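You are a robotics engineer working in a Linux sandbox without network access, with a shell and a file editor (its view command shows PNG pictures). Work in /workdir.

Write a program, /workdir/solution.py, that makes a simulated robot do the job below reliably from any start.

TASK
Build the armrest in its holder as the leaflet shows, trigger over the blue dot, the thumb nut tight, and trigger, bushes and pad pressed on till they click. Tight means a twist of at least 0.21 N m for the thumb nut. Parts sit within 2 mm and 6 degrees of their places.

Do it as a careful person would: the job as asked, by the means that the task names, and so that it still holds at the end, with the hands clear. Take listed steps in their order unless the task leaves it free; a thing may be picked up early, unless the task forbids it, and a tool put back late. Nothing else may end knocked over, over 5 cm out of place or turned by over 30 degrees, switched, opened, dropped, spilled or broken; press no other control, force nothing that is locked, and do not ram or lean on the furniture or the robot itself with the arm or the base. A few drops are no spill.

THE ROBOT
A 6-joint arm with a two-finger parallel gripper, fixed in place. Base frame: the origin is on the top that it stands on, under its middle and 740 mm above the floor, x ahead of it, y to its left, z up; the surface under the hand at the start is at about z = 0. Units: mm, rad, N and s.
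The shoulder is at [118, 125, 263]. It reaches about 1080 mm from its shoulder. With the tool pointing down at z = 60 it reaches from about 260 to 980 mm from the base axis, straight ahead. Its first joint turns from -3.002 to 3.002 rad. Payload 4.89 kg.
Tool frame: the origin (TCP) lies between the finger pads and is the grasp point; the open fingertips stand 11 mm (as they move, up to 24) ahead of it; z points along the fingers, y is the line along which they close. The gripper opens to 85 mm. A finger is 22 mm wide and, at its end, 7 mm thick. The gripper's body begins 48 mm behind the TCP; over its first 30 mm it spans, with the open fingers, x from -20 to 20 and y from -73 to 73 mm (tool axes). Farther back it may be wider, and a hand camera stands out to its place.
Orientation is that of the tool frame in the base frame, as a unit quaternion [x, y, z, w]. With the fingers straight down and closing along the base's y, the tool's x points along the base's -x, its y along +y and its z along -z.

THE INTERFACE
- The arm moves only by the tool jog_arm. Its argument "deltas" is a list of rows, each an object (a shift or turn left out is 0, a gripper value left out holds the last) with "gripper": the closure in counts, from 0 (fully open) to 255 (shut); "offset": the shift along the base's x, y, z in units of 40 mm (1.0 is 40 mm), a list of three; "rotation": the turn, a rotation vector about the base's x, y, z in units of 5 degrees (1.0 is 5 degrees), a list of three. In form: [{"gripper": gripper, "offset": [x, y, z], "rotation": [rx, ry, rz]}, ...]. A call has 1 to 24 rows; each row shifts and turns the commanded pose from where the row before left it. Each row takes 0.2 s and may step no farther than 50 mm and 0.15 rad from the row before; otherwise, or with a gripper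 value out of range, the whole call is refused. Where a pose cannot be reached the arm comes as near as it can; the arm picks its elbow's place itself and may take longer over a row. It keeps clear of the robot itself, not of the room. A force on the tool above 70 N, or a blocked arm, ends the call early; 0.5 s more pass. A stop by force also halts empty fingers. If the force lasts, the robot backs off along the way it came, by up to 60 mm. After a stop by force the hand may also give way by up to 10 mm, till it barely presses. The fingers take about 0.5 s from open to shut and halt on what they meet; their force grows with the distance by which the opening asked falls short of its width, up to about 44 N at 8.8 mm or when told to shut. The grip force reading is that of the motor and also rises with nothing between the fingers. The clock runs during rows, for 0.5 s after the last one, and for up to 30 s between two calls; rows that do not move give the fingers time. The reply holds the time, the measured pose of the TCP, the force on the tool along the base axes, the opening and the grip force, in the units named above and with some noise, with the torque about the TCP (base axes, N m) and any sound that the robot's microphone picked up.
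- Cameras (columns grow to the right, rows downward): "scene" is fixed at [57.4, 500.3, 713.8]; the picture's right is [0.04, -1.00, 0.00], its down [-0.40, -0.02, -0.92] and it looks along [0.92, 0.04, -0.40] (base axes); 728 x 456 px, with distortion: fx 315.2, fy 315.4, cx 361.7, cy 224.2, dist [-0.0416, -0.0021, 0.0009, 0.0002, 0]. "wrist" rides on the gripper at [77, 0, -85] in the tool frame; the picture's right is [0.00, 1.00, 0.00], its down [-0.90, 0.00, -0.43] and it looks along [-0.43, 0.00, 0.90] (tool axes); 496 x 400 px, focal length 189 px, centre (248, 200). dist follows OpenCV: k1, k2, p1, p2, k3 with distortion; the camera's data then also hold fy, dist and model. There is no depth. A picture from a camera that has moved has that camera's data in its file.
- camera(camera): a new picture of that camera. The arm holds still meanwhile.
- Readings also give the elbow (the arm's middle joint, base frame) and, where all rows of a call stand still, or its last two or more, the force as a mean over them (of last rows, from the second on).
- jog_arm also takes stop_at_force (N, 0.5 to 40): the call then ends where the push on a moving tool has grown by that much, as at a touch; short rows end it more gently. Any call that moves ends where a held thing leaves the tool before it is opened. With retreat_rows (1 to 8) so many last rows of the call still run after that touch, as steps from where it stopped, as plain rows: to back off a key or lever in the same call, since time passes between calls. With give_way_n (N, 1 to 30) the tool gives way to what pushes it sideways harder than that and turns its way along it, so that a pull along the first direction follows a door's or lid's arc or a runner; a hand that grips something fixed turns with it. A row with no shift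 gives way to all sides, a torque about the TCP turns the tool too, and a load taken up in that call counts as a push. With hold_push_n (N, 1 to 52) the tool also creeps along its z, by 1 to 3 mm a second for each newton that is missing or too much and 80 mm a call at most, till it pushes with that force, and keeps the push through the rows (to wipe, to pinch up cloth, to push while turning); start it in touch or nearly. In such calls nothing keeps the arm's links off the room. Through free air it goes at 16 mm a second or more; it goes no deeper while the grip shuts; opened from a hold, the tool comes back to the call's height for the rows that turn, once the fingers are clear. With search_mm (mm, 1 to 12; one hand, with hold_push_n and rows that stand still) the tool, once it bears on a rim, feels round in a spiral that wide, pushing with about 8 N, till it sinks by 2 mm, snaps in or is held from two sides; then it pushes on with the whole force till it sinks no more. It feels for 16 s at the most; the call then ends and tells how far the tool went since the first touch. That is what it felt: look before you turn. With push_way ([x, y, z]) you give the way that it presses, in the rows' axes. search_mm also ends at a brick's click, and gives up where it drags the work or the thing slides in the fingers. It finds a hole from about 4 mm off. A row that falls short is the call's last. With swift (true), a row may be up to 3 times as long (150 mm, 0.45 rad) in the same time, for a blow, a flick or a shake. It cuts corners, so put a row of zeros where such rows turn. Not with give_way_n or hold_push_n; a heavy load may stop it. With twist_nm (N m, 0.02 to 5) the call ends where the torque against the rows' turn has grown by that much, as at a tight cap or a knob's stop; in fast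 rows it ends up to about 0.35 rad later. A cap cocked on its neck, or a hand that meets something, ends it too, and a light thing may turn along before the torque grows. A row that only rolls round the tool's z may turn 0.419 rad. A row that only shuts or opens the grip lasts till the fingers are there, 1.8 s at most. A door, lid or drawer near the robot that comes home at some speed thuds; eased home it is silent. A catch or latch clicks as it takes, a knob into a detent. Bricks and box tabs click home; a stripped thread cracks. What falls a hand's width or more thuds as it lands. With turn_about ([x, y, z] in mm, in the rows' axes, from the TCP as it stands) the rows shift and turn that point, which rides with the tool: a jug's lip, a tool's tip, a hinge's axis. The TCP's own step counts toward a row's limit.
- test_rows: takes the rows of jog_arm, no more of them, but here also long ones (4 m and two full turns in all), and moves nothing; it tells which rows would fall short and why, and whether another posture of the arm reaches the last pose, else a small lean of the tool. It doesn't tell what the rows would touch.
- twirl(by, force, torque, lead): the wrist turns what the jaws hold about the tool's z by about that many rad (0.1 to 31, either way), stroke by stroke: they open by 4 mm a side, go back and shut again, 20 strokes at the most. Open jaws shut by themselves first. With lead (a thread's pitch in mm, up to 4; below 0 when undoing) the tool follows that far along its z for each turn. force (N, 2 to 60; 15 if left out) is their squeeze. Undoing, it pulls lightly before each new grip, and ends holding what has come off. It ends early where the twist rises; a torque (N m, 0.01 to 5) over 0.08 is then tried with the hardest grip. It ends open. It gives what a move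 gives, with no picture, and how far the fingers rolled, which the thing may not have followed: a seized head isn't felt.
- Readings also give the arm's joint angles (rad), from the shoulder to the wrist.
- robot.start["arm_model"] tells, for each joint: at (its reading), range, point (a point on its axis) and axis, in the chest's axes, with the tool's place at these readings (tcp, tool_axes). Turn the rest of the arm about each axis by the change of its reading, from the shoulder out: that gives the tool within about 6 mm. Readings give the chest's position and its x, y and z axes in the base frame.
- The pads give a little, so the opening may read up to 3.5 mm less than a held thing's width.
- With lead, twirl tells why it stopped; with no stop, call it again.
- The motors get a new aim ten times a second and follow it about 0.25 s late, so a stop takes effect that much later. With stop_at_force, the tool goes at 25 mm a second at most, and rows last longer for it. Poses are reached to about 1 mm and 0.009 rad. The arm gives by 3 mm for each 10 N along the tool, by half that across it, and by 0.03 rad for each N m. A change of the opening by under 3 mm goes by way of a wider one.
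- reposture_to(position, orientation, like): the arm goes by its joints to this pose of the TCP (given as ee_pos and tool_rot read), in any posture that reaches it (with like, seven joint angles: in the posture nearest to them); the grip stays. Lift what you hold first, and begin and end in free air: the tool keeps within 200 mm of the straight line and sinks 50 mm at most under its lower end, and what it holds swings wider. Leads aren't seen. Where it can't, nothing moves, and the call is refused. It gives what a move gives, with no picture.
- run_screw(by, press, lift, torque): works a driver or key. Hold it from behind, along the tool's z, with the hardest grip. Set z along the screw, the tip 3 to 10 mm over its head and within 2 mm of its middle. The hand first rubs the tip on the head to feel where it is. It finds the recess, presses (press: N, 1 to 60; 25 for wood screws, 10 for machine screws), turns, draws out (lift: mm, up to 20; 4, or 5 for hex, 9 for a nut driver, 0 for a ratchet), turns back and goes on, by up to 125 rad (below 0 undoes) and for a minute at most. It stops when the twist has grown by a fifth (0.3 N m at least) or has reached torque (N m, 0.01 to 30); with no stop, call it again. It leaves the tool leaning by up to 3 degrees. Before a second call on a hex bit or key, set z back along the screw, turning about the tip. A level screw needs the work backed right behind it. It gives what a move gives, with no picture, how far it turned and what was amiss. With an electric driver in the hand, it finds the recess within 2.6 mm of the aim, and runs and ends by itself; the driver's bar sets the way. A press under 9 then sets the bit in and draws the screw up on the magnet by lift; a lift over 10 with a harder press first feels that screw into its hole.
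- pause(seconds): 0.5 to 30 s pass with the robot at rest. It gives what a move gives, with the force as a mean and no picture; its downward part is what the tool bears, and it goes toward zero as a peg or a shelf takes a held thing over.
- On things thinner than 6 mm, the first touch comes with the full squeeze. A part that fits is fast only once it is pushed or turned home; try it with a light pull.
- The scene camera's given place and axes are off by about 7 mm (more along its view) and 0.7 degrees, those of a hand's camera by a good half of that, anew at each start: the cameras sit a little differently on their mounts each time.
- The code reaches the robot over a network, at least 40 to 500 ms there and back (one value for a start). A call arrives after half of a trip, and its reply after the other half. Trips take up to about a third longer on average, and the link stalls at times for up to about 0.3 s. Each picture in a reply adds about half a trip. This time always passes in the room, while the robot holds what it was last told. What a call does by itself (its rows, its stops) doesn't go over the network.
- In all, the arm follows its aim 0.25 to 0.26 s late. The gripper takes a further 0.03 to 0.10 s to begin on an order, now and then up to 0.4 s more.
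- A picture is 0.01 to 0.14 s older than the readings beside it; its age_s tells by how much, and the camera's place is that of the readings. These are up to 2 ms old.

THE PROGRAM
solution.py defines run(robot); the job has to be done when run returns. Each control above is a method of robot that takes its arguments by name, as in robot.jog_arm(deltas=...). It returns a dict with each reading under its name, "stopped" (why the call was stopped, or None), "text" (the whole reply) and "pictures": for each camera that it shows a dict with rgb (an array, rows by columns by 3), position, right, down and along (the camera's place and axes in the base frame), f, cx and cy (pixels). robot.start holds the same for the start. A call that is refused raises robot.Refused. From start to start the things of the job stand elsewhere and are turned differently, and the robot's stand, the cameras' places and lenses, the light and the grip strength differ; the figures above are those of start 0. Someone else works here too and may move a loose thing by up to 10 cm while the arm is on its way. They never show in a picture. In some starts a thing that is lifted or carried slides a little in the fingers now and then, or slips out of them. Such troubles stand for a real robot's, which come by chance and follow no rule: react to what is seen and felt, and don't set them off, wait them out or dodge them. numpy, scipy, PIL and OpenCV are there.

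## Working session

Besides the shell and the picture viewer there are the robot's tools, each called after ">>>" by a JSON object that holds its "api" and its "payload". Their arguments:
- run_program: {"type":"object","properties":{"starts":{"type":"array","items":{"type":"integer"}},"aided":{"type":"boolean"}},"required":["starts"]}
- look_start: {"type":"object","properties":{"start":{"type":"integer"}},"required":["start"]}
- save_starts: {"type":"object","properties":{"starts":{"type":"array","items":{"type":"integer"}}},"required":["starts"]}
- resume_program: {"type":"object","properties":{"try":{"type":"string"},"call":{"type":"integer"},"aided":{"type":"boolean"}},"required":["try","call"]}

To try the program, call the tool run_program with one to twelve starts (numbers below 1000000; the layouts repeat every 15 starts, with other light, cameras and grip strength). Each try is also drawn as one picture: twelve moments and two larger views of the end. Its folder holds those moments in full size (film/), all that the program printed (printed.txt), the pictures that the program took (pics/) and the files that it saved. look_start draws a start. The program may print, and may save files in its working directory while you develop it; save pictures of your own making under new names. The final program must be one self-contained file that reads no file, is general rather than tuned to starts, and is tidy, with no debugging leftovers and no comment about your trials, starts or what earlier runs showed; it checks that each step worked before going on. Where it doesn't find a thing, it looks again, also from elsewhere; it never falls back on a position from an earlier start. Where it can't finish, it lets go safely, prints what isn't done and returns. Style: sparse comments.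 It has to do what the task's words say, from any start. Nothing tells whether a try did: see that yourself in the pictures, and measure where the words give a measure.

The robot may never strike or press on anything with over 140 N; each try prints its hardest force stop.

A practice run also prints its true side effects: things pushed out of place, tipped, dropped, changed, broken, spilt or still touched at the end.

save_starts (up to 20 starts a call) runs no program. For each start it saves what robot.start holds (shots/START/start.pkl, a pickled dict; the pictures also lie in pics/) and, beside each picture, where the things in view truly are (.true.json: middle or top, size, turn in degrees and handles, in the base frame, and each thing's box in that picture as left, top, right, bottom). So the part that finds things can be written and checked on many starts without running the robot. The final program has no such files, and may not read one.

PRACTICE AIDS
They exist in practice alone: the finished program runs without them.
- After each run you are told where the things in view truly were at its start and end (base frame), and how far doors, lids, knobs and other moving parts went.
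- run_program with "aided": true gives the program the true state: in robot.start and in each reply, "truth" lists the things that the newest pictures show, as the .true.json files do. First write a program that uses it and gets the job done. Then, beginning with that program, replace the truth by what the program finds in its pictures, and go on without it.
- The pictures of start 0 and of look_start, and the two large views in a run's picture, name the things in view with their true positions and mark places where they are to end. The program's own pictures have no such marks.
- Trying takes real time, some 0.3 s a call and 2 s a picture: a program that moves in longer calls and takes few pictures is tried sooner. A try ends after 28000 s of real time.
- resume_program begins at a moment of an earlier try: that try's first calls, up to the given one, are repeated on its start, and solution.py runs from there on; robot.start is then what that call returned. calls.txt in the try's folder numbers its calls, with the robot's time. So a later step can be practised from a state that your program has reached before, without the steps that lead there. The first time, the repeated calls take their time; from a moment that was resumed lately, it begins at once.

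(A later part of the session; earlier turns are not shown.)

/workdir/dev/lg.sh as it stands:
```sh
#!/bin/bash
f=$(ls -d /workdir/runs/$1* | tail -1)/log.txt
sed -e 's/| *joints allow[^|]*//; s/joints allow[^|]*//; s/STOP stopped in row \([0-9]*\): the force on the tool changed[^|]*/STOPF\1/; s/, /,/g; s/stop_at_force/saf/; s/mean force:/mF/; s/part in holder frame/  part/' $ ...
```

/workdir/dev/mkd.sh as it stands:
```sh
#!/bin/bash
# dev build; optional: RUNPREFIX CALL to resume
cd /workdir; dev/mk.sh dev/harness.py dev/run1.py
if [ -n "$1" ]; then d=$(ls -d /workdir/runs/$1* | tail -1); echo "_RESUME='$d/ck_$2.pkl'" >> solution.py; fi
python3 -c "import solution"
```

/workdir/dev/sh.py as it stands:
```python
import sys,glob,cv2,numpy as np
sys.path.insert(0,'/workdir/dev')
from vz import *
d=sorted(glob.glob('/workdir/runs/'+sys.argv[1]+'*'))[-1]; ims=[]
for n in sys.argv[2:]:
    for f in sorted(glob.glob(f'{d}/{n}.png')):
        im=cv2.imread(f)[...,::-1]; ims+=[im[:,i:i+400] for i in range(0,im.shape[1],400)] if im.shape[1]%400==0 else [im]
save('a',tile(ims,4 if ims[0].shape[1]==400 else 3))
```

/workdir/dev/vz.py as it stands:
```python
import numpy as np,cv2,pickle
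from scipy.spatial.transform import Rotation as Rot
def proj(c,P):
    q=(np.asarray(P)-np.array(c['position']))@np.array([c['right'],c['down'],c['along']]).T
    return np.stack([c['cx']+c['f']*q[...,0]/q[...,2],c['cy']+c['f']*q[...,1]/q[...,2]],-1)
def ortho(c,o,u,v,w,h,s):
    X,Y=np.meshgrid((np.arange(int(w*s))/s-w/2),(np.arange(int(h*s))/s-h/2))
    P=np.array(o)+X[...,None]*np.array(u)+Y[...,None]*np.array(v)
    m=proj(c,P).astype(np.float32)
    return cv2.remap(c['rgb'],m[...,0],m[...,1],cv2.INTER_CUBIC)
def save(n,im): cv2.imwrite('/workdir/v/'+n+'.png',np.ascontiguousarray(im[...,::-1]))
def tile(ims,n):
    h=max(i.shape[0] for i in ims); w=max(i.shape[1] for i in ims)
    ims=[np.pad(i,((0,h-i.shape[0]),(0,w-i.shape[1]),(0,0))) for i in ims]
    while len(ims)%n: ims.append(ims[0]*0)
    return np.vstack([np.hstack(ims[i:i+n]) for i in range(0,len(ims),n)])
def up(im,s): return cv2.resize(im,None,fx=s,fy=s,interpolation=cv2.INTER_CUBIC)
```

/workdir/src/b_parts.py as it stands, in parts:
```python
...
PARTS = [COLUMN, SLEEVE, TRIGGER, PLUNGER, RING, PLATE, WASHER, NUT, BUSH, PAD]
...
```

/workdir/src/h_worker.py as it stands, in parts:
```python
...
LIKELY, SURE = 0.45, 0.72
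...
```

View /workdir/start0/pics/000_scene.png

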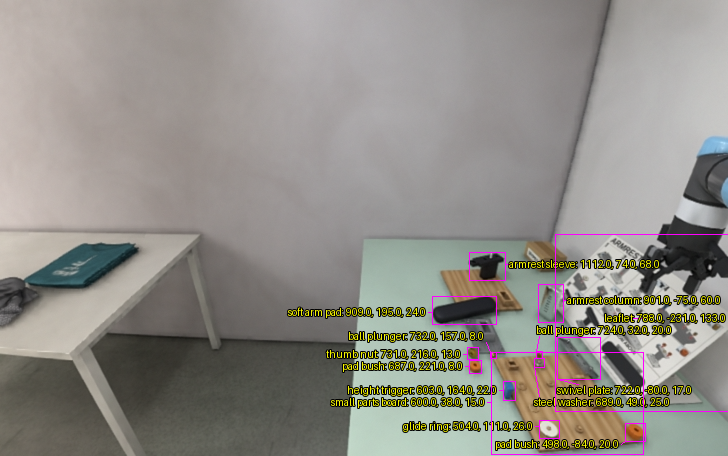

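>>> {"api": "run_program", "payload": {"starts": [37,38]}}

```text
start 37: the program ran to its end; ended at 15 s after 11 calls; force stops 0; side effects: none; picture: runs/022_start37/film.png
truly, at the start (base frame, mm): armrest column middle [819.0, -277.0, 72.0], turned -148.0 degrees; armrest sleeve middle [703.0, -420.0, 56.0], turned 156.0 degrees; ball plunger middle [217.0, -379.0, 20.0], turned -62.0 degrees; ball plunger middle [530.0, -364.0, 8.0], turned 13.0 degrees; glide ring middle [170.0, -260.0, 26.0], turned -180.0 degrees; swivel plate middle [428.0, -398.0, 9.0], turned 108.0 degrees; steel washer middle [350.0, -335.0, 25.0], turned -180.0 degrees; height trigger middle [398.0, -197.0, 22.0], turned 15.0 degrees; thumb nut middle [594.0, -312.0, 6.0], turned 109.0 degrees; pad bush middle [418.0, -256.0, 8.0], turned 164.0 degrees; pad bush middle [314.0, -227.0, 20.0], turned 57.0 degrees; soft arm pad middle [818.0, -118.0, 23.0], turned 46.0 degrees; sleeve board middle [809.0, -265.0, 19.0], turned -177.0 degrees
truly, at the end (base frame, mm): armrest column middle [819.0, -277.0, 72.0], turned -148.0 degrees; armrest sleeve middle [703.0, -420.0, 56.0], turned 156.0 degrees; ball plunger middle [217.0, -379.0, 20.0], turned -62.0 degrees; ball plunger middle [530.0, -364.0, 8.0], turned 13.0 degrees; glide ring middle [170.0, -260.0, 26.0], turned -180.0 degrees; swivel plate middle [428.0, -398.0, 9.0], turned 108.0 degrees; steel washer middle [350.0, -335.0, 25.0], turned -180.0 degrees; height trigger middle [398.0, -197.0, 22.0], turned 15.0 degrees; thumb nut middle [594.0, -312.0, 6.0], turned 109.0 degrees; pad bush middle [418.0, -256.0, 8.0], turned 164.0 degrees; pad bush middle [314.0, -227.0, 20.0], turned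 57.0 degrees; soft arm pad middle [818.0, -118.0, 23.0], turned 46.0 degrees
y", line 2057, in run
    job.build()
    ~~~~~~~~~^^
  File "solution.py", line 2037, in build
    self.find_dot(self.survey())
                  ~~~~~~~~~~~^^
  File "solution.py", line 2160, in g
    try: r=f(*a,**k)
           ~^^^^^^^^
  File "solution.py", line 1644, in survey
    enter(Finder(views, room), LEAFLET)
    ~~~~~^^^^^^^^^^^^^^^^^^^^^^^^^^^^^^
  File "solution.py", line 1641, in enter
    doubtful.extend([thing] * (merit < SURE and kind in PARTS))
                    ~~~~~~~~^~~~~~~~~~~~~~~~~~~~~~~~~~~~~~~~~~
TypeError: can't multiply sequence by non-int of type 'numpy.bool'

cpu 3

start 38: the program ran to its end; ended at 22 s after 11 calls; force stops 0; side effects: none; picture: runs/022_start38/film.png
truly, at the start (base frame, mm): armrest column middle [842.0, 360.0, 72.0], turned 50.0 degrees; armrest sleeve middle [880.0, 251.0, 68.0], turned -145.0 degrees; ball plunger middle [364.0, -259.0, 8.0], turned 115.0 degrees; ball plunger middle [587.0, -155.0, 8.0], turned 115.0 degrees; glide ring middle [323.0, -153.0, 26.0], turned -130.0 degrees; swivel plate middle [650.0, 19.0, 9.0], turned -61.0 degrees; steel washer middle [495.0, -62.0, 25.0], turned -130.0 degrees; height trigger middle [277.0, -33.0, 22.0], turned 30.0 degrees; thumb nut middle [406.0, 92.0, 6.0], turned -102.0 degrees; pad bush middle [363.0, -121.0, 23.0], turned -119.0 degrees; pad bush middle [411.0, -283.0, 16.0], turned -7.0 degrees; soft arm pad middle [672.0, 366.0, 21.0], turned 52.0 degrees; small parts board middle [442.0, -135.0, 15.0], turned -130.0 degrees
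truly, at the end (base frame, mm): armrest column middle [842.0, 360.0, 72.0], turned 50.0 degrees; armrest sleeve middle [880.0, 251.0, 68.0], turned -145.0 degrees; ball plunger middle [364.0, -259.0, 8.0], turned 115.0 degrees; ball plunger middle [587.0, -155.0, 8.0], turned 115.0 degrees; glide ring middle [323.0, -153.0, 26.0], turned -130.0 degrees; swivel plate middle [650.0, 19.0, 9.0], turned -61.0 degrees; steel washer middle [495.0, -62.0, 25.0], turned -130.0 degrees; height trigger middle [277.0, -33.0, 22.0], turned 30.0 degrees; thumb nut middle [406.0, 92.0, 6.0], turned -102.0 degrees; pad bush middle [363.0, -121.0, 23.0], turned -119.0 degrees; pad bush middle [411.0, -283.0, 16.0], turned -7.0 degrees; soft arm pad middle [672.0, 366.0, 21.0], turned 52.0 degrees
y", line 2057, in run
    job.build()
    ~~~~~~~~~^^
  File "solution.py", line 2037, in build
    self.find_dot(self.survey())
                  ~~~~~~~~~~~^^
  File "solution.py", line 2160, in g
    try: r=f(*a,**k)
           ~^^^^^^^^
  File "solution.py", line 1644, in survey
    enter(Finder(views, room), LEAFLET)
    ~~~~~^^^^^^^^^^^^^^^^^^^^^^^^^^^^^^
  File "solution.py", line 1641, in enter
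    doubtful.extend([thing] * (merit < SURE and kind in PARTS))
                    ~~~~~~~~^~~~~~~~~~~~~~~~~~~~~~~~~~~~~~~~~~
TypeError: can't multiply sequence by non-int of type 'numpy.bool'

cpu 3
```

```bash
cd /workdir && python3 - <<'EOF'
s=open('src/h_worker.py').read()
s=s.replace("""                doubtful.extend([thing] * (merit < SURE and kind in PARTS))
""","""                if merit < SURE and kind in PARTS:
                    doubtful.append(thing)
""")
open('src/h_worker.py','w').write(s)
EOF
dev/mkd.sh; dev/lg.sh 022_start37
```

```text
> survey 
#1  1r d=[0.0,0.0,30.0] g0  -> t1.0 p[592.3,-155.3,330.0] F[-0.6,0.4,-0.5] w85.2 gf0.1  | 
#2  3r d=[-36.3,-104.7,70.0] g0  -> t2.4 p[555.4,-261.0,400.4] F[-0.4,-1.2,0.6] w85.2 gf0.0  | 
#3 camera wrist
#4  4r d=[-51.4,72.2,107.3] g0  -> t4.4 p[505.5,-188.2,507.5] F[-0.3,0.4,-0.1] w85.2 gf0.1  | 
#5 camera wrist
#6  10r d=[-151.5,-341.3,-30.3] g0  -> t7.5 p[352.8,-529.6,477.5] F[0.0,-0.1,-0.1] w85.2 gf0.0  | 
#7 camera wrist
#8  20r d=[374.6,75.2,7.1] g0  -> t12.4 p[727.9,-453.8,484.8] F[0.1,0.2,-0.1] w85.2 gf0.1  | 
#9 camera wrist
#10  9r d=[-61.2,329.2,38.2] g0  -> t15.2 p[666.2,-123.7,522.1] F[-0.3,0.6,-0.6] w85.2 gf0.1  | 
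#11 camera wrist
Traceback (most recent call last):
  File "solution.py",line 2203,in run
    else: _run(Logged(robot))
          ~~~~^^^^^^^^^^^^^^^
  File "solution.py",line 2057,in run
    job.build()
    ~~~~~~~~~^^
  File "solution.py",line 2037,in build
    self.find_dot(self.survey())
                  ~~~~~~~~~~~^^
  File "solution.py",line 2160,in g
    try: r=f(*a,**k)
           ~^^^^^^^^
  File "solution.py",line 1644,in survey
    enter(Finder(views,room),LEAFLET)
    ~~~~~^^^^^^^^^^^^^^^^^^^^^^^^^^^^^^
  File "solution.py",line 1641,in enter
    doubtful.extend([thing] * (merit < SURE and kind in PARTS))
                    ~~~~~~~~^~~~~~~~~~~~~~~~~~~~~~~~~~~~~~~~~~
TypeError: can't multiply sequence by non-int of type 'numpy.bool'
```

>>> {"api": "run_program", "payload": {"starts": [37,38]}}

```text
start 37: the program ran to its end; ended at 720 s after 355 calls; force stops 0; side effects: none; picture: runs/023_start37/film.png
truly, at the start (base frame, mm): armrest column middle [819.0, -277.0, 72.0], turned -148.0 degrees; armrest sleeve middle [703.0, -420.0, 56.0], turned 156.0 degrees; ball plunger middle [217.0, -379.0, 20.0], turned -62.0 degrees; ball plunger middle [530.0, -364.0, 8.0], turned 13.0 degrees; glide ring middle [170.0, -260.0, 26.0], turned -180.0 degrees; swivel plate middle [428.0, -398.0, 9.0], turned 108.0 degrees; steel washer middle [350.0, -335.0, 25.0], turned -180.0 degrees; height trigger middle [398.0, -197.0, 22.0], turned 15.0 degrees; thumb nut middle [594.0, -312.0, 6.0], turned 109.0 degrees; pad bush middle [418.0, -256.0, 8.0], turned 164.0 degrees; pad bush middle [314.0, -227.0, 20.0], turned 57.0 degrees; soft arm pad middle [818.0, -118.0, 23.0], turned 46.0 degrees; sleeve board middle [809.0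, -265.0, 19.0], turned -177.0 degrees
truly, at the end (base frame, mm): armrest column middle [588.0, -240.0, 45.0], turned -180.0 degrees; armrest sleeve middle [703.0, -420.0, 56.0], turned 156.0 degrees; ball plunger middle [217.0, -379.0, 20.0], turned -62.0 degrees; ball plunger middle [530.0, -364.0, 8.0], turned 13.0 degrees; glide ring middle [170.0, -260.0, 26.0], turned -180.0 degrees; swivel plate middle [428.0, -398.0, 9.0], turned 108.0 degrees; steel washer middle [350.0, -335.0, 25.0], turned -180.0 degrees; height trigger middle [398.0, -197.0, 22.0], turned 15.0 degrees; thumb nut middle [594.0, -312.0, 6.0], turned 109.0 degrees; pad bush middle [476.0, -22.0, 8.0], turned 155.0 degrees; pad bush middle [314.0, -227.0, 20.0], turned 57.0 degrees; soft arm pad middle [818.0, -118.0, 23.0], turned 46.0 degrees
Stopped: the column is not to be found. Not built in: column, sleeve, trigger, ball plunger, ball plunger, glide ring, swivel plate, washer, thumb nut, pad bush, pad bush, arm pad
cpu 150

start 38: the program ran to its end; ended at 1017 s after 524 calls; force stops 1, the hardest at 70 N; side effects: none; picture: runs/023_start38/film.png
truly, at the start (base frame, mm): armrest column middle [842.0, 360.0, 72.0], turned 50.0 degrees; armrest sleeve middle [880.0, 251.0, 68.0], turned -145.0 degrees; ball plunger middle [364.0, -259.0, 8.0], turned 115.0 degrees; ball plunger middle [587.0, -155.0, 8.0], turned 115.0 degrees; glide ring middle [323.0, -153.0, 26.0], turned -130.0 degrees; swivel plate middle [650.0, 19.0, 9.0], turned -61.0 degrees; steel washer middle [495.0, -62.0, 25.0], turned -130.0 degrees; height trigger middle [277.0, -33.0, 22.0], turned 30.0 degrees; thumb nut middle [406.0, 92.0, 6.0], turned -102.0 degrees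; pad bush middle [363.0, -121.0, 23.0], turned -119.0 degrees; pad bush middle [411.0, -283.0, 16.0], turned -7.0 degrees; soft arm pad middle [672.0, 366.0, 21.0], turned 52.0 degrees; small parts board middle [442.0, -135.0, 15.0], turned -130.0 degrees
truly, at the end (base frame, mm): armrest column middle [530.0, 120.0, 68.0], turned 45.0 degrees; armrest sleeve middle [547.0, 137.0, 113.0], turned -135.0 degrees; swivel plate middle [530.0, 121.0, 157.0], turned 44.0 degrees; steel washer middle [575.0, 294.0, 1.0], turned -165.0 degrees; height trigger middle [586.0, 177.0, 132.0], turned 45.0 degrees; thumb nut middle [406.0, 92.0, 6.0], turned -102.0 degrees; pad bush middle [363.0, -121.0, 23.0], turned -119.0 degrees; pad bush middle [411.0, -283.0, 16.0], turned -7.0 degrees; soft arm pad middle [672.0, 366.0, 21.0], turned 52.0 degrees; sleeve board middle [773.0, 264.0, 19.0], turned -122.0 degrees
column@171 sleeve@221 trigger@302 ball plunger@364 ball plunger@410 glide ring@452 swivel plate@496 Stopped: the fingers missed the washer. Not built in: washer, thumb nut, pad bush, pad bush, arm pad
cpu 82
```

```bash
cd /workdir; dev/lg.sh 023_start37 170 | grep -v 'camera wrist' | sed -n 20,135p
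```

```text
#33  3r d=[29.2,31.8,-50.3] g0  -> t60.1 p[885.7,-416.1,168.8] F[-0.8,-0.6,0.9] w85.2 gf0.1  | 
#35  13r d=[-377.6,177.7,-50.6] g0  -> t93.6 p[507.5,-238.4,119.3] F[0.2,-0.6,0.3] w85.2 gf0.0  | 
#37  13r d=[-50.9,-0.1,-16.7] g0  -> t97.2 p[456.7,-236.8,102.3] F[-0.3,0.6,0.5] w85.2 gf0.0  | 
#39  16r d=[-11.0,-21.1,-10.2] g0  -> t101.3 p[446.3,-259.1,91.9] F[0.4,0.2,-0.7] w85.2 gf0.2  | 
#41  18r d=[100.6,41.2,16.6] g0  -> t106.7 p[545.7,-219.2,108.9] F[-0.8,-1.2,-0.6] w85.2 gf0.0  | 
  < look_around [4]  cpu1
walls [[   0.    1.    0.  771.]
 [   1.   -0.   -0.  167.]
 [  -1.    0.    0. 1183.]] lens [-1.43  0.3   8.59]
    <leaflet [365.54,-613.01,0.0] up[0.0,0.0]+ yaw-178.2>
    <parts board [260.54,-339.65,0.0] up[-0.0,0.0]+ yaw-179.9>
    <sleeve board [809.56,-265.01,-0.0] up[-0.0,0.0]+ yaw-176.7>
    <carton [950.85,-630.15,-0.0] up[-0.0,0.0]+ yaw-176.0>
    <grease tin [70.32,-631.1,-0.0] up[0.0,0.0]+ yaw116.0>
    <arm pad [828.8,-115.49,3.18] up[-3.2,7.5]+ yaw-132.8>
    <sleeve [681.28,-411.33,-0.0] up[-0.0,-0.0]+ yaw-23.9>
    <holder [510.94,-240.06,-0.0] up[-0.0,0.0]+ yaw0.0>
    <swivel plate [429.09,-397.56,-0.2] up[-0.0,-0.0]+ yaw108.1>
    <column [819.32,-277.18,12.0] up[-0.0,-0.0]+ yaw-148.3>
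    <glide ring [170.18,-259.56,23.8] up[-0.0,-0.0]+ yaw94.6>
    <pad bush [418.48,-255.56,-0.2] up[-0.0,0.0]+ yaw90.6>
    <pad bush [314.54,-226.24,11.8] up[-0.0,0.0]+ yaw98.5>
    <thumb nut [594.16,-311.75,-0.2] up[-0.0,0.0]+ yaw103.2>
    <trigger [398.72,-196.49,-0.3] up[-0.0,-0.0]+ yaw-163.9>
    <ball plunger [530.42,-364.86,-0.3] up[-0.0,-0.0]+ yaw81.6>
    <ball plunger [217.78,-378.81,11.7] up[-0.0,0.0]+ yaw95.5>
    <washer [350.86,-334.44,23.8] up[-0.0,0.0]+ yaw101.0>
< survey [4]  cpu43
< find_dot None True <holder [510.94,-240.06,-0.0] up[-0.0,0.0]+ yaw0.0> cpu0
#43  1r d=[0.0,0.0,0.0] g0  -> t108.8 p[546.0,-218.7,108.9] F[-0.3,0.8,-0.2] w85.2 gf0.0  | mF [-0.01,0.0,0.27]
==== checkpoint column after call 43  cpu 44
> try_step seat(column,0)
  > clear_site 
    < plan_aside Plan(c3.8 w30 pt[0,0,8] tcp[-4.9,0.0,27.5] lean30/30 open48.0/48.0 goal[478.0,-22.0,0.3] up[-0.0,-0.0]+ yaw-20.0)  cpu0
    < plan_aside Plan(c0.2 w30 pt[0,0,8] tcp[0.0,0.0,27.3] lean0/0 open48.0/48.0 goal[478.0,-22.0,0.3] up[-0.0,-0.0]+ yaw-20.0)  cpu0
    > set_aside <pad bush [418.48,-255.56,-0.2] up[-0.0,0.0]+ yaw90.6>
      > study <pad bush [418.48,-255.56,-0.2] up[-0.0,0.0]+ yaw90.6>
#44  7r d=[-147.0,-47.3,-53.6] g0  -> t112.0 p[398.7,-265.6,53.9] F[-0.2,0.5,-0.4] w85.2 gf0.0  | 
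#46  24r d=[51.5,10.4,30.0] g0  -> t118.0 p[450.3,-255.2,84.5] F[-0.9,-0.5,0.1] w85.2 gf0.0  | 
#47  1r d=[0.0,-0.0,-35.2] g0  -> t119.6 p[451.1,-254.3,50.0] F[-1.1,0.2,0.4] w85.2 gf0.1  | 
        < look_around [2]  cpu0
        < recognise True <pad bush [418.71,-256.27,-0.2] up[0.0,0.0]+ yaw92.5> support 0.81 cpu1
      < study [2]  cpu1
      < plan_aside Plan(c0.2 w30 pt[0,0,8] tcp[0.0,0.0,27.3] lean0/0 open48.0/48.0 goal[478.0,-22.0,0.3] up[-0.0,-0.0]+ yaw-20.0)  cpu0
      > take <pad bush [418.71,-256.27,-0.2] up[0.0,0.0]+ yaw92.5> Plan(c0.2 w30 pt[0,0,8] tcp[0.0,0.0,27.3] lean0/0 open48.0/48.0 goal[478.0,-22.0,0.3] up[-0.0,-0.0]+ ya
#49  3r d=[-33.2,-1.5,12.1] g0  -> t122.1 p[417.4,-256.1,61.6] F[-0.2,0.3,0.1] w85.2 gf0.0  | 
#50  1r d=[0.0,0.0,0.0] g111  -> t123.2 p[417.5,-256.1,61.4] F[-0.3,-0.1,0.0] w48.2 gf0.0  | mF [0.17,0.1,0.07]
#52  2r d=[0.4,0.3,-4.3] g111  -> t124.5 p[417.8,-256.6,57.9] F[-0.6,-0.6,0.4] w48.2 gf0.0  | 
#53  6r d=[0.1,0.8,-28.8] g111 {'saf': 6} -> t126.3 p[418.8,-255.1,28.9] F[-0.4,0.3,-0.5] w48.2 gf0.0  | 
#54  2r d=[-0.9,-0.7,-1.8] g111  -> t127.4 p[417.3,-256.4,27.5] F[0.0,-0.3,0.1] w48.2 gf0.0  | 
#55  1r d=[0.3,0.3,-0.2] g111  -> t128.3 p[417.9,-256.3,27.5] F[-0.1,-0.2,0.2] w48.2 gf0.0  | 
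#56  1r d=[0.0,0.2,-0.1] g111  -> t129.1 p[417.9,-256.3,27.5] F[-0.2,0.1,-0.2] w48.2 gf0.1  | 
#57  1r d=[0.0,0.0,0.0] g255  -> t130.7 p[417.6,-256.3,26.5] F[-0.3,0.1,-0.2] w29.5 gf27.8  | mF [0.11,-0.1,-0.17]
#58  2r d=[0.0,0.0,0.0] g255  -> t131.7 p[417.6,-256.3,26.5] F[-0.7,0.6,-0.3] w29.5 gf27.9  | mF [-0.23,-0.17,-0.18]
#59  4r d=[0.0,0.0,25.0] g255 {'saf': 20} -> t133.3 p[417.3,-256.0,51.8] F[-0.1,0.8,-0.6] w29.5 gf27.8  | 
      < take None  cpu0
      > put_down [478.0,-22.0,0.3] up[-0.0,-0.0]+ yaw-20.0
#60  8r d=[59.9,234.4,-1.8] g255  -> t135.7 p[478.2,-21.6,49.5] F[0.0,-0.9,0.4] w29.5 gf28.1  | 
        < check_load View held [-0.01,0.02,26.86] up[0.8,0.0]- yaw180.0 nominal [0.0,0.0,27.34] up[0.0,0.0]- yaw180.0 support 0.73 cpu0
#62  2r d=[-0.7,-0.1,-10.4] g255  -> t137.0 p[476.9,-21.6,39.7] F[0.1,0.0,-0.7] w29.5 gf27.8  | 
#63  5r d=[0.0,0.0,-15.0] g255 {'saf': 4} -> t139.0 p[476.3,-21.8,26.2] F[0.3,-0.3,-0.1] w29.5 gf28.1 STOPF5| 
        > let_go 
#64  1r d=[0.0,0.0,0.0] g111  -> t140.0 p[476.3,-21.8,26.1] F[-0.2,-0.6,-0.4] w47.6 gf0.0  | mF [-0.05,0.02,0.05]
#65  3r d=[0.2,-0.2,35.0] g111  -> t141.3 p[476.9,-22.8,60.9] F[0.3,0.5,-0.7] w48.2 gf0.1  | 
        < let_go None  cpu0
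      < put_down None  cpu0
    < set_aside None  cpu2
    < plan_aside Plan(c1.5 w28 pt[0,0,6] tcp[5.5,0.0,26.0] lean0/0 open46.0/46.0 goal[628.0,-22.0,0.3] up[-0.0,-0.0]+ yaw-20.0)  cpu0
    < plan_aside Plan(c0.0 w28 pt[0,0,6] tcp[0.0,0.0,26.0] lean0/0 open46.0/46.0 goal[628.0,-22.0,0.3] up[-0.0,-0.0]+ yaw-20.0)  cpu0
    < plan_aside Plan(c0.5 w24 pt[0,0,39] tcp[0.0,0.0,59.3] lean0/0 open42.0/42.0 goal[628.0,-22.0,0.2] up[-0.0,-0.0]+ yaw-20.0)  cpu0
    < plan_aside Plan(c0.3 w24 pt[0,0,39] tcp[0.0,0.0,59.3] lean0/0 open42.0/42.0 goal[778.0,38.0,0.2] up[-0.0,-0.0]+ yaw0.0)  cpu0
    < plan_aside Plan(c0.0 w12 pt[0,0,8] tcp[0.0,0.0,28.6] lean0/0 open30.0/30.0 goal[628.0,-52.0,0.2] up[-0.0,-0.0]+ yaw-20.0)  cpu0
    < plan_aside Plan(c0.0 w12 pt[0,0,8] tcp[0.0,0.0,28.6] lean0/0 open30.0/30.0 goal[628.0,-52.0,0.2] up[-0.0,-0.0]+ yaw-20.0)  cpu0
    < plan_aside Plan(c0.6 w44 pt[0.0,0.0,3.5] tcp[0.0,0.0,22.7] lean0/0 open55.0/62.0 goal[658.0,8.0,0.3] up[-0.0,-0.0]+ yaw-20.0)  cpu0
    < plan_aside Plan(c0.6 w44 pt[0.0,0.0,3.5] tcp[0.0,0.0,22.7] lean0/0 open55.0/62.0 goal[658.0,8.0,0.3] up[-0.0,-0.0]+ yaw-20.0)  cpu0
    < plan_aside Plan(c1.5 w24 pt[0.0,0.0,1.25] tcp[0.0,0.0,22.0] lean0/0 open42.0/42.0 goal[628.0,-22.0,2.8] up[-0.0,-0.0]+ yaw-20.0)  cpu0
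    < plan_aside Plan(c1.5 w24 pt[0.0,0.0,1.25] tcp[0.0,0.0,22.0] lean0/0 open42.0/42.0 goal[628.0,-22.0,2.8] up[-0.0,-0.0]+ yaw-20.0)  cpu0
    < plan_aside Plan(c0.0 w30 pt[0,0,8] tcp[0.0,0.0,27.3] lean0/0 open48.0/48.0 goal[628.0,-22.0,0.3] up[-0.0,-0.0]+ yaw-20.0)  cpu0
    < plan_aside Plan(c0.0 w30 pt[0,0,8] tcp[0.0,0.0,27.3] lean0/0 open48.0/48.0 goal[628.0,-22.0,0.3] up[-0.0,-0.0]+ yaw-20.0)  cpu0
    < plan_aside Plan(c0.8 w44 pt[25,0,80] tcp[25.0,0.0,91.7] lean0/0 open62.0/62.0 goal[743.07,-497.86,0.5] up[-0.0,-0.0]+ yaw-40.0)  cpu1
    < plan_aside Plan(c0.8 w44 pt[25,0,80] tcp[25.0,0.0,91.7] lean0/0 open62.0/62.0 goal[743.07,-497.86,0.5] up[-0.0,-0.0]+ yaw-40.0)  cpu1
  < clear_site None  cpu6
  > study <column [819.32,-277.18,12.0] up[-0.0,-0.0]+ yaw-148.3>
#66  1r d=[0.0,0.0,0.0] g0  -> t145.9 p[476.9,-22.8,60.6] F[0.2,-0.2,-1.1] w85.2 gf0.0  | mF [0.05,0.16,-0.05]
#67  18r d=[358.2,-263.5,77.3] g0  -> t150.5 p[835.3,-286.5,139.8] F[0.3,0.5,0.3] w85.2 gf0.1  | 
#69  22r d=[-36.0,9.7,-1.9] g0  -> t156.0 p[799.5,-275.9,136.7] F[0.0,-0.4,0.3] w85.2 gf0.1  | 
    < look_around [2]  cpu0
    < recognise True <column [819.33,-277.16,12.0] up[0.0,-0.0]+ yaw-148.5> support 0.66 cpu1
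  < study [2]  cpu1
  < plan_build Plan(c0.3 w21 pt[0,0,105] tcp[0.0,0.0,113.9] lean0/0 open39.0/39.0 goal[510.94,-240.06,8.0] up[-0.0,0.0]+ yaw0.0)  cpu0
  > take <column [819.33,-277.16,12.0] up[0.0,-0.0]+ yaw-148.5> Plan(c0.3 w21 pt[0,0,105] tcp[0.0,0.0,113.9] lean0/0 open39.0/39.0 goal[510.94,-240.06,8.0] up[-0.0,0.0]+ 
#71  24r d=[15.3,-0.9,23.5] g0  -> t162.7 p[815.0,-276.5,160.4] F[0.2,0.2,0.1] w85.2 gf0.0  | 
#72  6r d=[3.7,0.0,0.7] g0  -> t164.6 p[819.2,-276.7,161.4] F[0.2,-0.9,0.0] w85.2 gf0.0  | 
#73  1r d=[0.0,0.0,0.0] g138  -> t165.8 p[819.2,-276.5,161.5] F[-0.2,0.1,-0.3] w38.6 gf0.0  | mF [-0.13,-0.2,-0.18]
#75  2r d=[-0.6,-0.3,-5.6] g138  -> t167.2 p[818.2,-276.8,155.7] F[-0.3,0.1,0.2] w38.6 gf0.1  | 
#76  6r d=[0.4,0.0,-27.8] g138 {'saf': 6} -> t169.0 p[818.8,-277.0,128.1] F[-0.5,0.7,0.0] w38.6 gf0.1  | 
#77  2r d=[-0.2,0.2,-2.2] g138  -> t170.1 p[817.9,-276.1,126.0] F[0.0,0.1,-0.6] w38.6 gf0.1  | 
#78  1r d=[0.3,-0.3,-0.1] g138  -> t170.9 p[819.0,-276.9,125.8] F[-0.9,0.3,-0.5] w38.6 gf0.0  | 
#79  1r d=[-0.1,0.0,0.0] g138  -> t171.8 p[819.0,-276.8,125.9] F[0.0,0.1,0.3] w38.6 gf0.1  | 
#80  1r d=[0.0,0.0,0.0] g255  -> t172.8 p[818.8,-276.8,125.8] F[-0.5,-0.5,1.1] w21.1 gf28.3  | mF [-0.13,-0.02,0.3]
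#81  2r d=[0.0,0.0,0.0] g255  -> t173.9 p[818.9,-276.8,125.8] F[1.0,-0.7,1.2] w21.1 gf27.3  | mF [-0.31,-0.25,0.27]
#82  4r d=[0.0,0.0,25.0] g255 {'saf': 20} -> t175.6 p[818.7,-276.8,151.2] F[-0.6,-0.4,-2.1] w20.6 gf27.8  | 
  < take None  cpu0
  > insert seat(column,0)
#83  11r d=[-308.2,37.2,14.7] g255  -> t178.5 p[510.9,-239.0,166.1] F[3.6,-0.5,-1.4] w20.6 gf27.5  | 
    < check_load View held [1.1,-0.13,115.25] up[-0.9,0.1]- yaw-180.0 nominal [0.0,0.0,113.9] up[0.0,0.0]- yaw180.0 support 0.31 cpu0
    < follow None <holder [510.94,-240.06,-0.0] up[-0.0,0.0]+ yaw0.0> cpu0
#85  2r d=[-1.5,-0.8,-6.9] g255  -> t179.9 p[509.3,-240.4,159.6] F[0.8,0.2,1.2] w20.6 gf27.7  | 
#86  1r d=[0.0,0.3,-0.2] g255  -> t180.8 p[509.8,-240.3,159.4] F[1.9,-0.2,-1.0] w20.6 gf27.9  | 
#87  1r d=[-0.2,0.2,-0.1] g255  -> t181.6 p[509.4,-240.3,159.3] F[3.0,0.1,-1.3] w20.6 gf27.5  | 
    > feel_in seat(column,0) 0.00
      < height 36.09  cpu0
#88  10r d=[0.0,0.0,-37.6] g255 {'saf': 4} -> t183.8 p[509.2,-239.8,137.2] F[0.5,0.9,-2.4] w20.6 gf27.6 STOPF8| 
      < height 13.98  cpu0
      < height 13.98  cpu0
#89  2r d=[0.0,0.0,0.0] g255 {'hold_push_n': 8,'search_mm': 3,'push_way': [0,0,-1]} -> t187.5 p[509.6,-239.5,123.0] F[-0.1,0.2,-2.2] w20.6 gf27.3 STOP stopped in row 2: i
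```

```bash
cd /workdir && dev/lg.sh 023_start37 210 | grep -v 'camera wrist' | sed -n 136,215p; ls runs/023_start37/*.png; python3 dev/sh.py 023_start37 'o0[89]*' 'o1[01]*'
```

```text
      < height -0.11  cpu0
    < feel_in True  cpu0
  < insert None  cpu0
  > let_go 
#90  1r d=[0.0,0.0,0.0] g138  -> t188.5 p[509.7,-239.7,123.0] F[-0.1,-0.1,0.7] w39.8 gf0.0  | mF [0.27,0.1,-0.35]
#91  3r d=[-2.2,-0.1,34.9] g138  -> t189.8 p[506.9,-239.0,157.6] F[-0.5,0.6,-0.5] w39.8 gf0.0  | 
  < let_go None  cpu0
  > sits <column [516.66,-239.81,7.96] up[-2.7,0.0]+ yaw0.1> seat(column,0)
#92  1r d=[0.0,0.0,0.0] g0  -> t191.0 p[507.0,-238.9,158.1] F[0.4,-0.1,0.0] w85.4 gf0.1  | mF [-0.26,0.22,-0.05]
#93  1r d=[17.6,-0.7,-15.3] g0  -> t192.1 p[525.6,-240.8,143.0] F[-0.3,-0.5,-0.3] w85.4 gf0.0  | 
#95  13r d=[20.2,33.2,-15.9] g0  -> t195.6 p[545.2,-206.8,126.7] F[0.6,-0.1,0.2] w85.4 gf0.2  | 
    < look_around [2]  cpu0
    < follow None <holder [510.94,-240.06,-0.0] up[-0.0,0.0]+ yaw0.0> cpu0
  < sits False <column [512.63,-239.23,8.92] up[-0.9,-0.3]+ yaw-0.6> [0.17,[0.73,0.53,0.91],1.12] cpu0
< try_step False  cpu8
> try_step seat(column,0)
  > clear_site 
    < plan_aside Plan(c1.5 w28 pt[0,0,6] tcp[5.5,0.0,26.0] lean0/0 open46.0/46.0 goal[628.0,-22.0,0.3] up[-0.0,-0.0]+ yaw-20.0)  cpu0
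    < plan_aside Plan(c0.2 w28 pt[0,0,6] tcp[0.0,0.0,26.0] lean0/0 open46.0/46.0 goal[628.0,-22.0,0.3] up[-0.0,-0.0]+ yaw-20.0)  cpu0
    < plan_aside Plan(c0.5 w24 pt[0,0,39] tcp[0.0,0.0,59.3] lean0/0 open42.0/42.0 goal[628.0,-22.0,0.2] up[-0.0,-0.0]+ yaw-20.0)  cpu0
    < plan_aside Plan(c0.3 w24 pt[0,0,39] tcp[0.0,0.0,59.3] lean0/0 open42.0/42.0 goal[628.0,-22.0,0.2] up[-0.0,-0.0]+ yaw0.0)  cpu0
    < plan_aside Plan(c0.0 w12 pt[0,0,8] tcp[0.0,0.0,28.6] lean0/0 open30.0/30.0 goal[628.0,-52.0,0.2] up[-0.0,-0.0]+ yaw-20.0)  cpu0
    < plan_aside Plan(c0.0 w12 pt[0,0,8] tcp[0.0,0.0,28.6] lean0/0 open30.0/30.0 goal[628.0,-52.0,0.2] up[-0.0,-0.0]+ yaw-20.0)  cpu0
    < plan_aside Plan(c0.6 w44 pt[0.0,0.0,3.5] tcp[0.0,0.0,22.7] lean0/0 open55.0/62.0 goal[658.0,8.0,0.3] up[-0.0,-0.0]+ yaw-20.0)  cpu0
    < plan_aside Plan(c0.6 w44 pt[0.0,0.0,3.5] tcp[0.0,0.0,22.7] lean0/0 open55.0/62.0 goal[658.0,8.0,0.3] up[-0.0,-0.0]+ yaw-20.0)  cpu0
    < plan_aside Plan(c1.5 w24 pt[0.0,0.0,1.25] tcp[0.0,0.0,22.0] lean0/0 open42.0/42.0 goal[628.0,-22.0,2.8] up[-0.0,-0.0]+ yaw-20.0)  cpu0
    < plan_aside Plan(c1.5 w24 pt[0.0,0.0,1.25] tcp[0.0,0.0,22.0] lean0/0 open42.0/42.0 goal[628.0,-22.0,2.8] up[-0.0,-0.0]+ yaw-20.0)  cpu0
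    < plan_aside Plan(c0.0 w30 pt[0,0,8] tcp[0.0,0.0,27.3] lean0/0 open48.0/48.0 goal[628.0,-22.0,0.3] up[-0.0,-0.0]+ yaw-20.0)  cpu0
    < plan_aside Plan(c0.0 w30 pt[0,0,8] tcp[0.0,0.0,27.3] lean0/0 open48.0/48.0 goal[628.0,-22.0,0.3] up[-0.0,-0.0]+ yaw-20.0)  cpu0
    < plan_aside Plan(c0.0 w30 pt[0,0,8] tcp[0.0,0.0,27.3] lean0/0 open48.0/48.0 goal[628.0,-22.0,0.3] up[-0.0,-0.0]+ yaw-20.0)  cpu0
    < plan_aside Plan(c0.0 w30 pt[0,0,8] tcp[0.0,0.0,27.3] lean0/0 open48.0/48.0 goal[628.0,-22.0,0.3] up[-0.0,-0.0]+ yaw-20.0)  cpu0
    < plan_aside Plan(c0.8 w44 pt[25,0,80] tcp[25.0,0.0,91.7] lean0/0 open62.0/62.0 goal[651.56,8.0,0.5] up[-0.0,-0.0]+ yaw0.0)  cpu1
    < plan_aside Plan(c0.8 w44 pt[25,0,80] tcp[25.0,0.0,91.7] lean0/0 open62.0/62.0 goal[651.56,8.0,0.5] up[-0.0,-0.0]+ yaw0.0)  cpu1
  < clear_site None  cpu4
  > study <column [512.63,-239.23,8.92] up[-0.9,-0.3]+ yaw-0.6>
#97  7r d=[-34.4,-13.2,8.1] g0  -> t202.0 p[511.5,-220.6,134.6] F[-1.1,0.7,0.1] w85.4 gf0.0  | 
#99  20r d=[8.9,-35.1,0.2] g0  -> t207.0 p[519.8,-255.9,134.9] F[-1.5,-0.4,0.4] w85.4 gf0.1  | 
    < look_around [2]  cpu0
    < recognise False <column [512.63,-239.23,8.92] up[-0.9,-0.3]+ yaw-0.6> support 0.13 cpu1
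    > lose <column [512.63,-239.23,8.92] up[-0.9,-0.3]+ yaw-0.6> [511.7,-239.5,68.9]
    < lose None  cpu0
  ! study SETBACK the column is not where it was
! try_step SETBACK the column is not where it was
> recover 
< recover None  cpu0
> try_step seat(column,0)
  > seek column
#101  3r d=[0.0,0.0,90.1] g0  -> t210.1 p[520.8,-254.8,224.8] F[0.6,0.0,-0.2] w85.4 gf0.2  | 
#102  2r d=[-40.6,68.8,-7.4] g0  -> t211.3 p[479.5,-186.2,216.5] F[0.4,0.5,-0.1] w85.4 gf0.0  | 
#104  12r d=[87.1,-137.7,-14.7] g0  -> t214.7 p[566.7,-324.9,202.3] F[-0.7,-0.1,0.0] w85.4 gf0.0  | 
#106  11r d=[20.8,218.6,-36.5] g0  -> t217.8 p[586.1,-106.0,165.8] F[-0.4,0.3,0.3] w85.4 gf0.1  | 
    < look_around [3]  cpu0
#108  2r d=[0.0,-0.0,59.2] g0  -> t220.2 p[585.7,-105.9,224.9] F[0.3,0.5,-0.9] w85.4 gf0.0  | 
#109  8r d=[-23.9,2.7,-55.2] g0  -> t222.7 p[562.7,-103.1,170.1] F[0.2,-0.3,0.1] w85.4 gf0.0  | 
#111  7r d=[-85.2,-261.0,11.2] g0  -> t225.0 p[478.0,-364.3,181.4] F[0.0,-0.6,0.3] w85.4 gf0.1  | 
#113  8r d=[-143.9,173.0,-11.7] g0  -> t227.7 p[335.3,-191.3,169.3] F[0.5,0.3,-0.4] w85.4 gf0.0  | 
#115  17r d=[17.0,58.8,23.5] g0  -> t232.1 p[350.6,-132.0,193.1] F[0.7,0.0,0.2] w85.4 gf0.0  | 
#117  18r d=[277.1,-158.1,14.8] g0  -> t236.6 p[628.7,-290.2,207.6] F[-0.4,0.4,-0.6] w85.4 gf0.0  | 
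#119  24r d=[-30.7,-85.9,0.3] g0  -> t242.4 p[597.2,-375.5,207.7] F[0.8,0.5,0.6] w85.4 gf0.0  | 
#120  13r d=[-22.4,-45.1,0.0] g0  -> t245.6 p[575.8,-421.1,208.5] F[-0.9,0.0,0.5] w85.4 gf0.1  | 
#122  1r d=[0.0,-0.0,16.5] g0  -> t248.4 p[575.4,-420.7,224.6] F[-0.3,0.6,0.7] w85.4 gf0.0  | 
#123  1r d=[0.2,-0.5,-16.7] g0  -> t249.8 p[576.0,-421.5,207.7] F[-0.1,0.5,0.4] w85.4 gf0.0  | 
#125  5r d=[140.2,-137.2,-38.0] g0  -> t251.7 p[716.1,-559.4,170.0] F[0.3,-0.7,0.8] w85.4 gf0.0  | 
#127  14r d=[34.1,562.8,11.3] g0  -> t255.6 p[749.1,3.7,180.0] F[-0.6,0.3,0.1] w85.4 gf0.1  | 
#129  12r d=[-153.4,-307.0,12.8] g0  -> t259.0 p[595.7,-303.8,193.8] F[0.1,-0.4,0.5] w85.4 gf0.0  | 
#131  6r d=[-127.8,177.8,-1.0] g0  -> t261.1 p[467.1,-125.4,194.1] F[-0.1,-0.2,-0.1] w85.4 gf0.0  | 
#133  7r d=[-162.3,193.4,-9.0] g0  -> t263.4 p[305.3,67.7,184.7] F[0.5,0.1,0.2] w85.4 gf0.0  | 
#135  18r d=[-22.6,-57.1,0.4] g0  -> t267.9 p[283.3,10.9,183.3] F[-0.4,0.3,-0.3] w85.4 gf0.0  | 
#137  6r d=[-22.2,-206.5,24.6] g0  -> t270.1 p[260.8,-197.1,209.5] F[0.1,-0.1,-0.1] w85.4 gf0.0  | 
#139  21r d=[-153.8,-394.3,-16.7] g0  -> t275.2 p[106.7,-590.7,191.6] F[-0.8,-0.5,-0.8] w85.4 gf0.1  | 
#141  6r d=[56.2,101.1,1.2] g0  -> t277.5 p[162.6,-489.0,192.8] F[0.4,-0.3,-0.3] w85.4 gf0.0  | 
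#143  24r d=[653.4,78.9,30.0] g0  -> t286.2 p[816.3,-410.1,222.3] F[-0.5,0.5,-0.3] w85.4 gf0.0  | 
#144  7r d=[0.0,0.0,-30.0] g0  -> t288.3 p[816.8,-410.0,192.6] F[0.4,-0.4,-0.9] w85.4 gf0.0  | 
#146  4r d=[109.3,126.2,0.2] g0  -> t290.2 p[926.8,-283.2,192.5] F[0.4,0.4,-0.6] w85.4 gf0.1  | 
#148  10r d=[41.3,287.2,-11.2] g0  -> t293.3 p[968.3,3.0,180.9] F[-0.7,0.2,0.0] w85.4 gf0.0  | 
  ! seek SETBACK the column is not to be found
! try_step SETBACK the column is not to be found
> recover 
< recover None  cpu0
> try_step seat(column,0)
runs/023_start37/film.png
runs/023_start37/o048_recog.png
runs/023_start37/o061_load.png
runs/023_start37/o070_recog.png
runs/023_start37/o084_load.png
runs/023_start37/o096_sits.png
runs/023_start37/o100_recog.png
runs/023_start37/o182_recog.png
runs/023_start37/o186_recog.png
```

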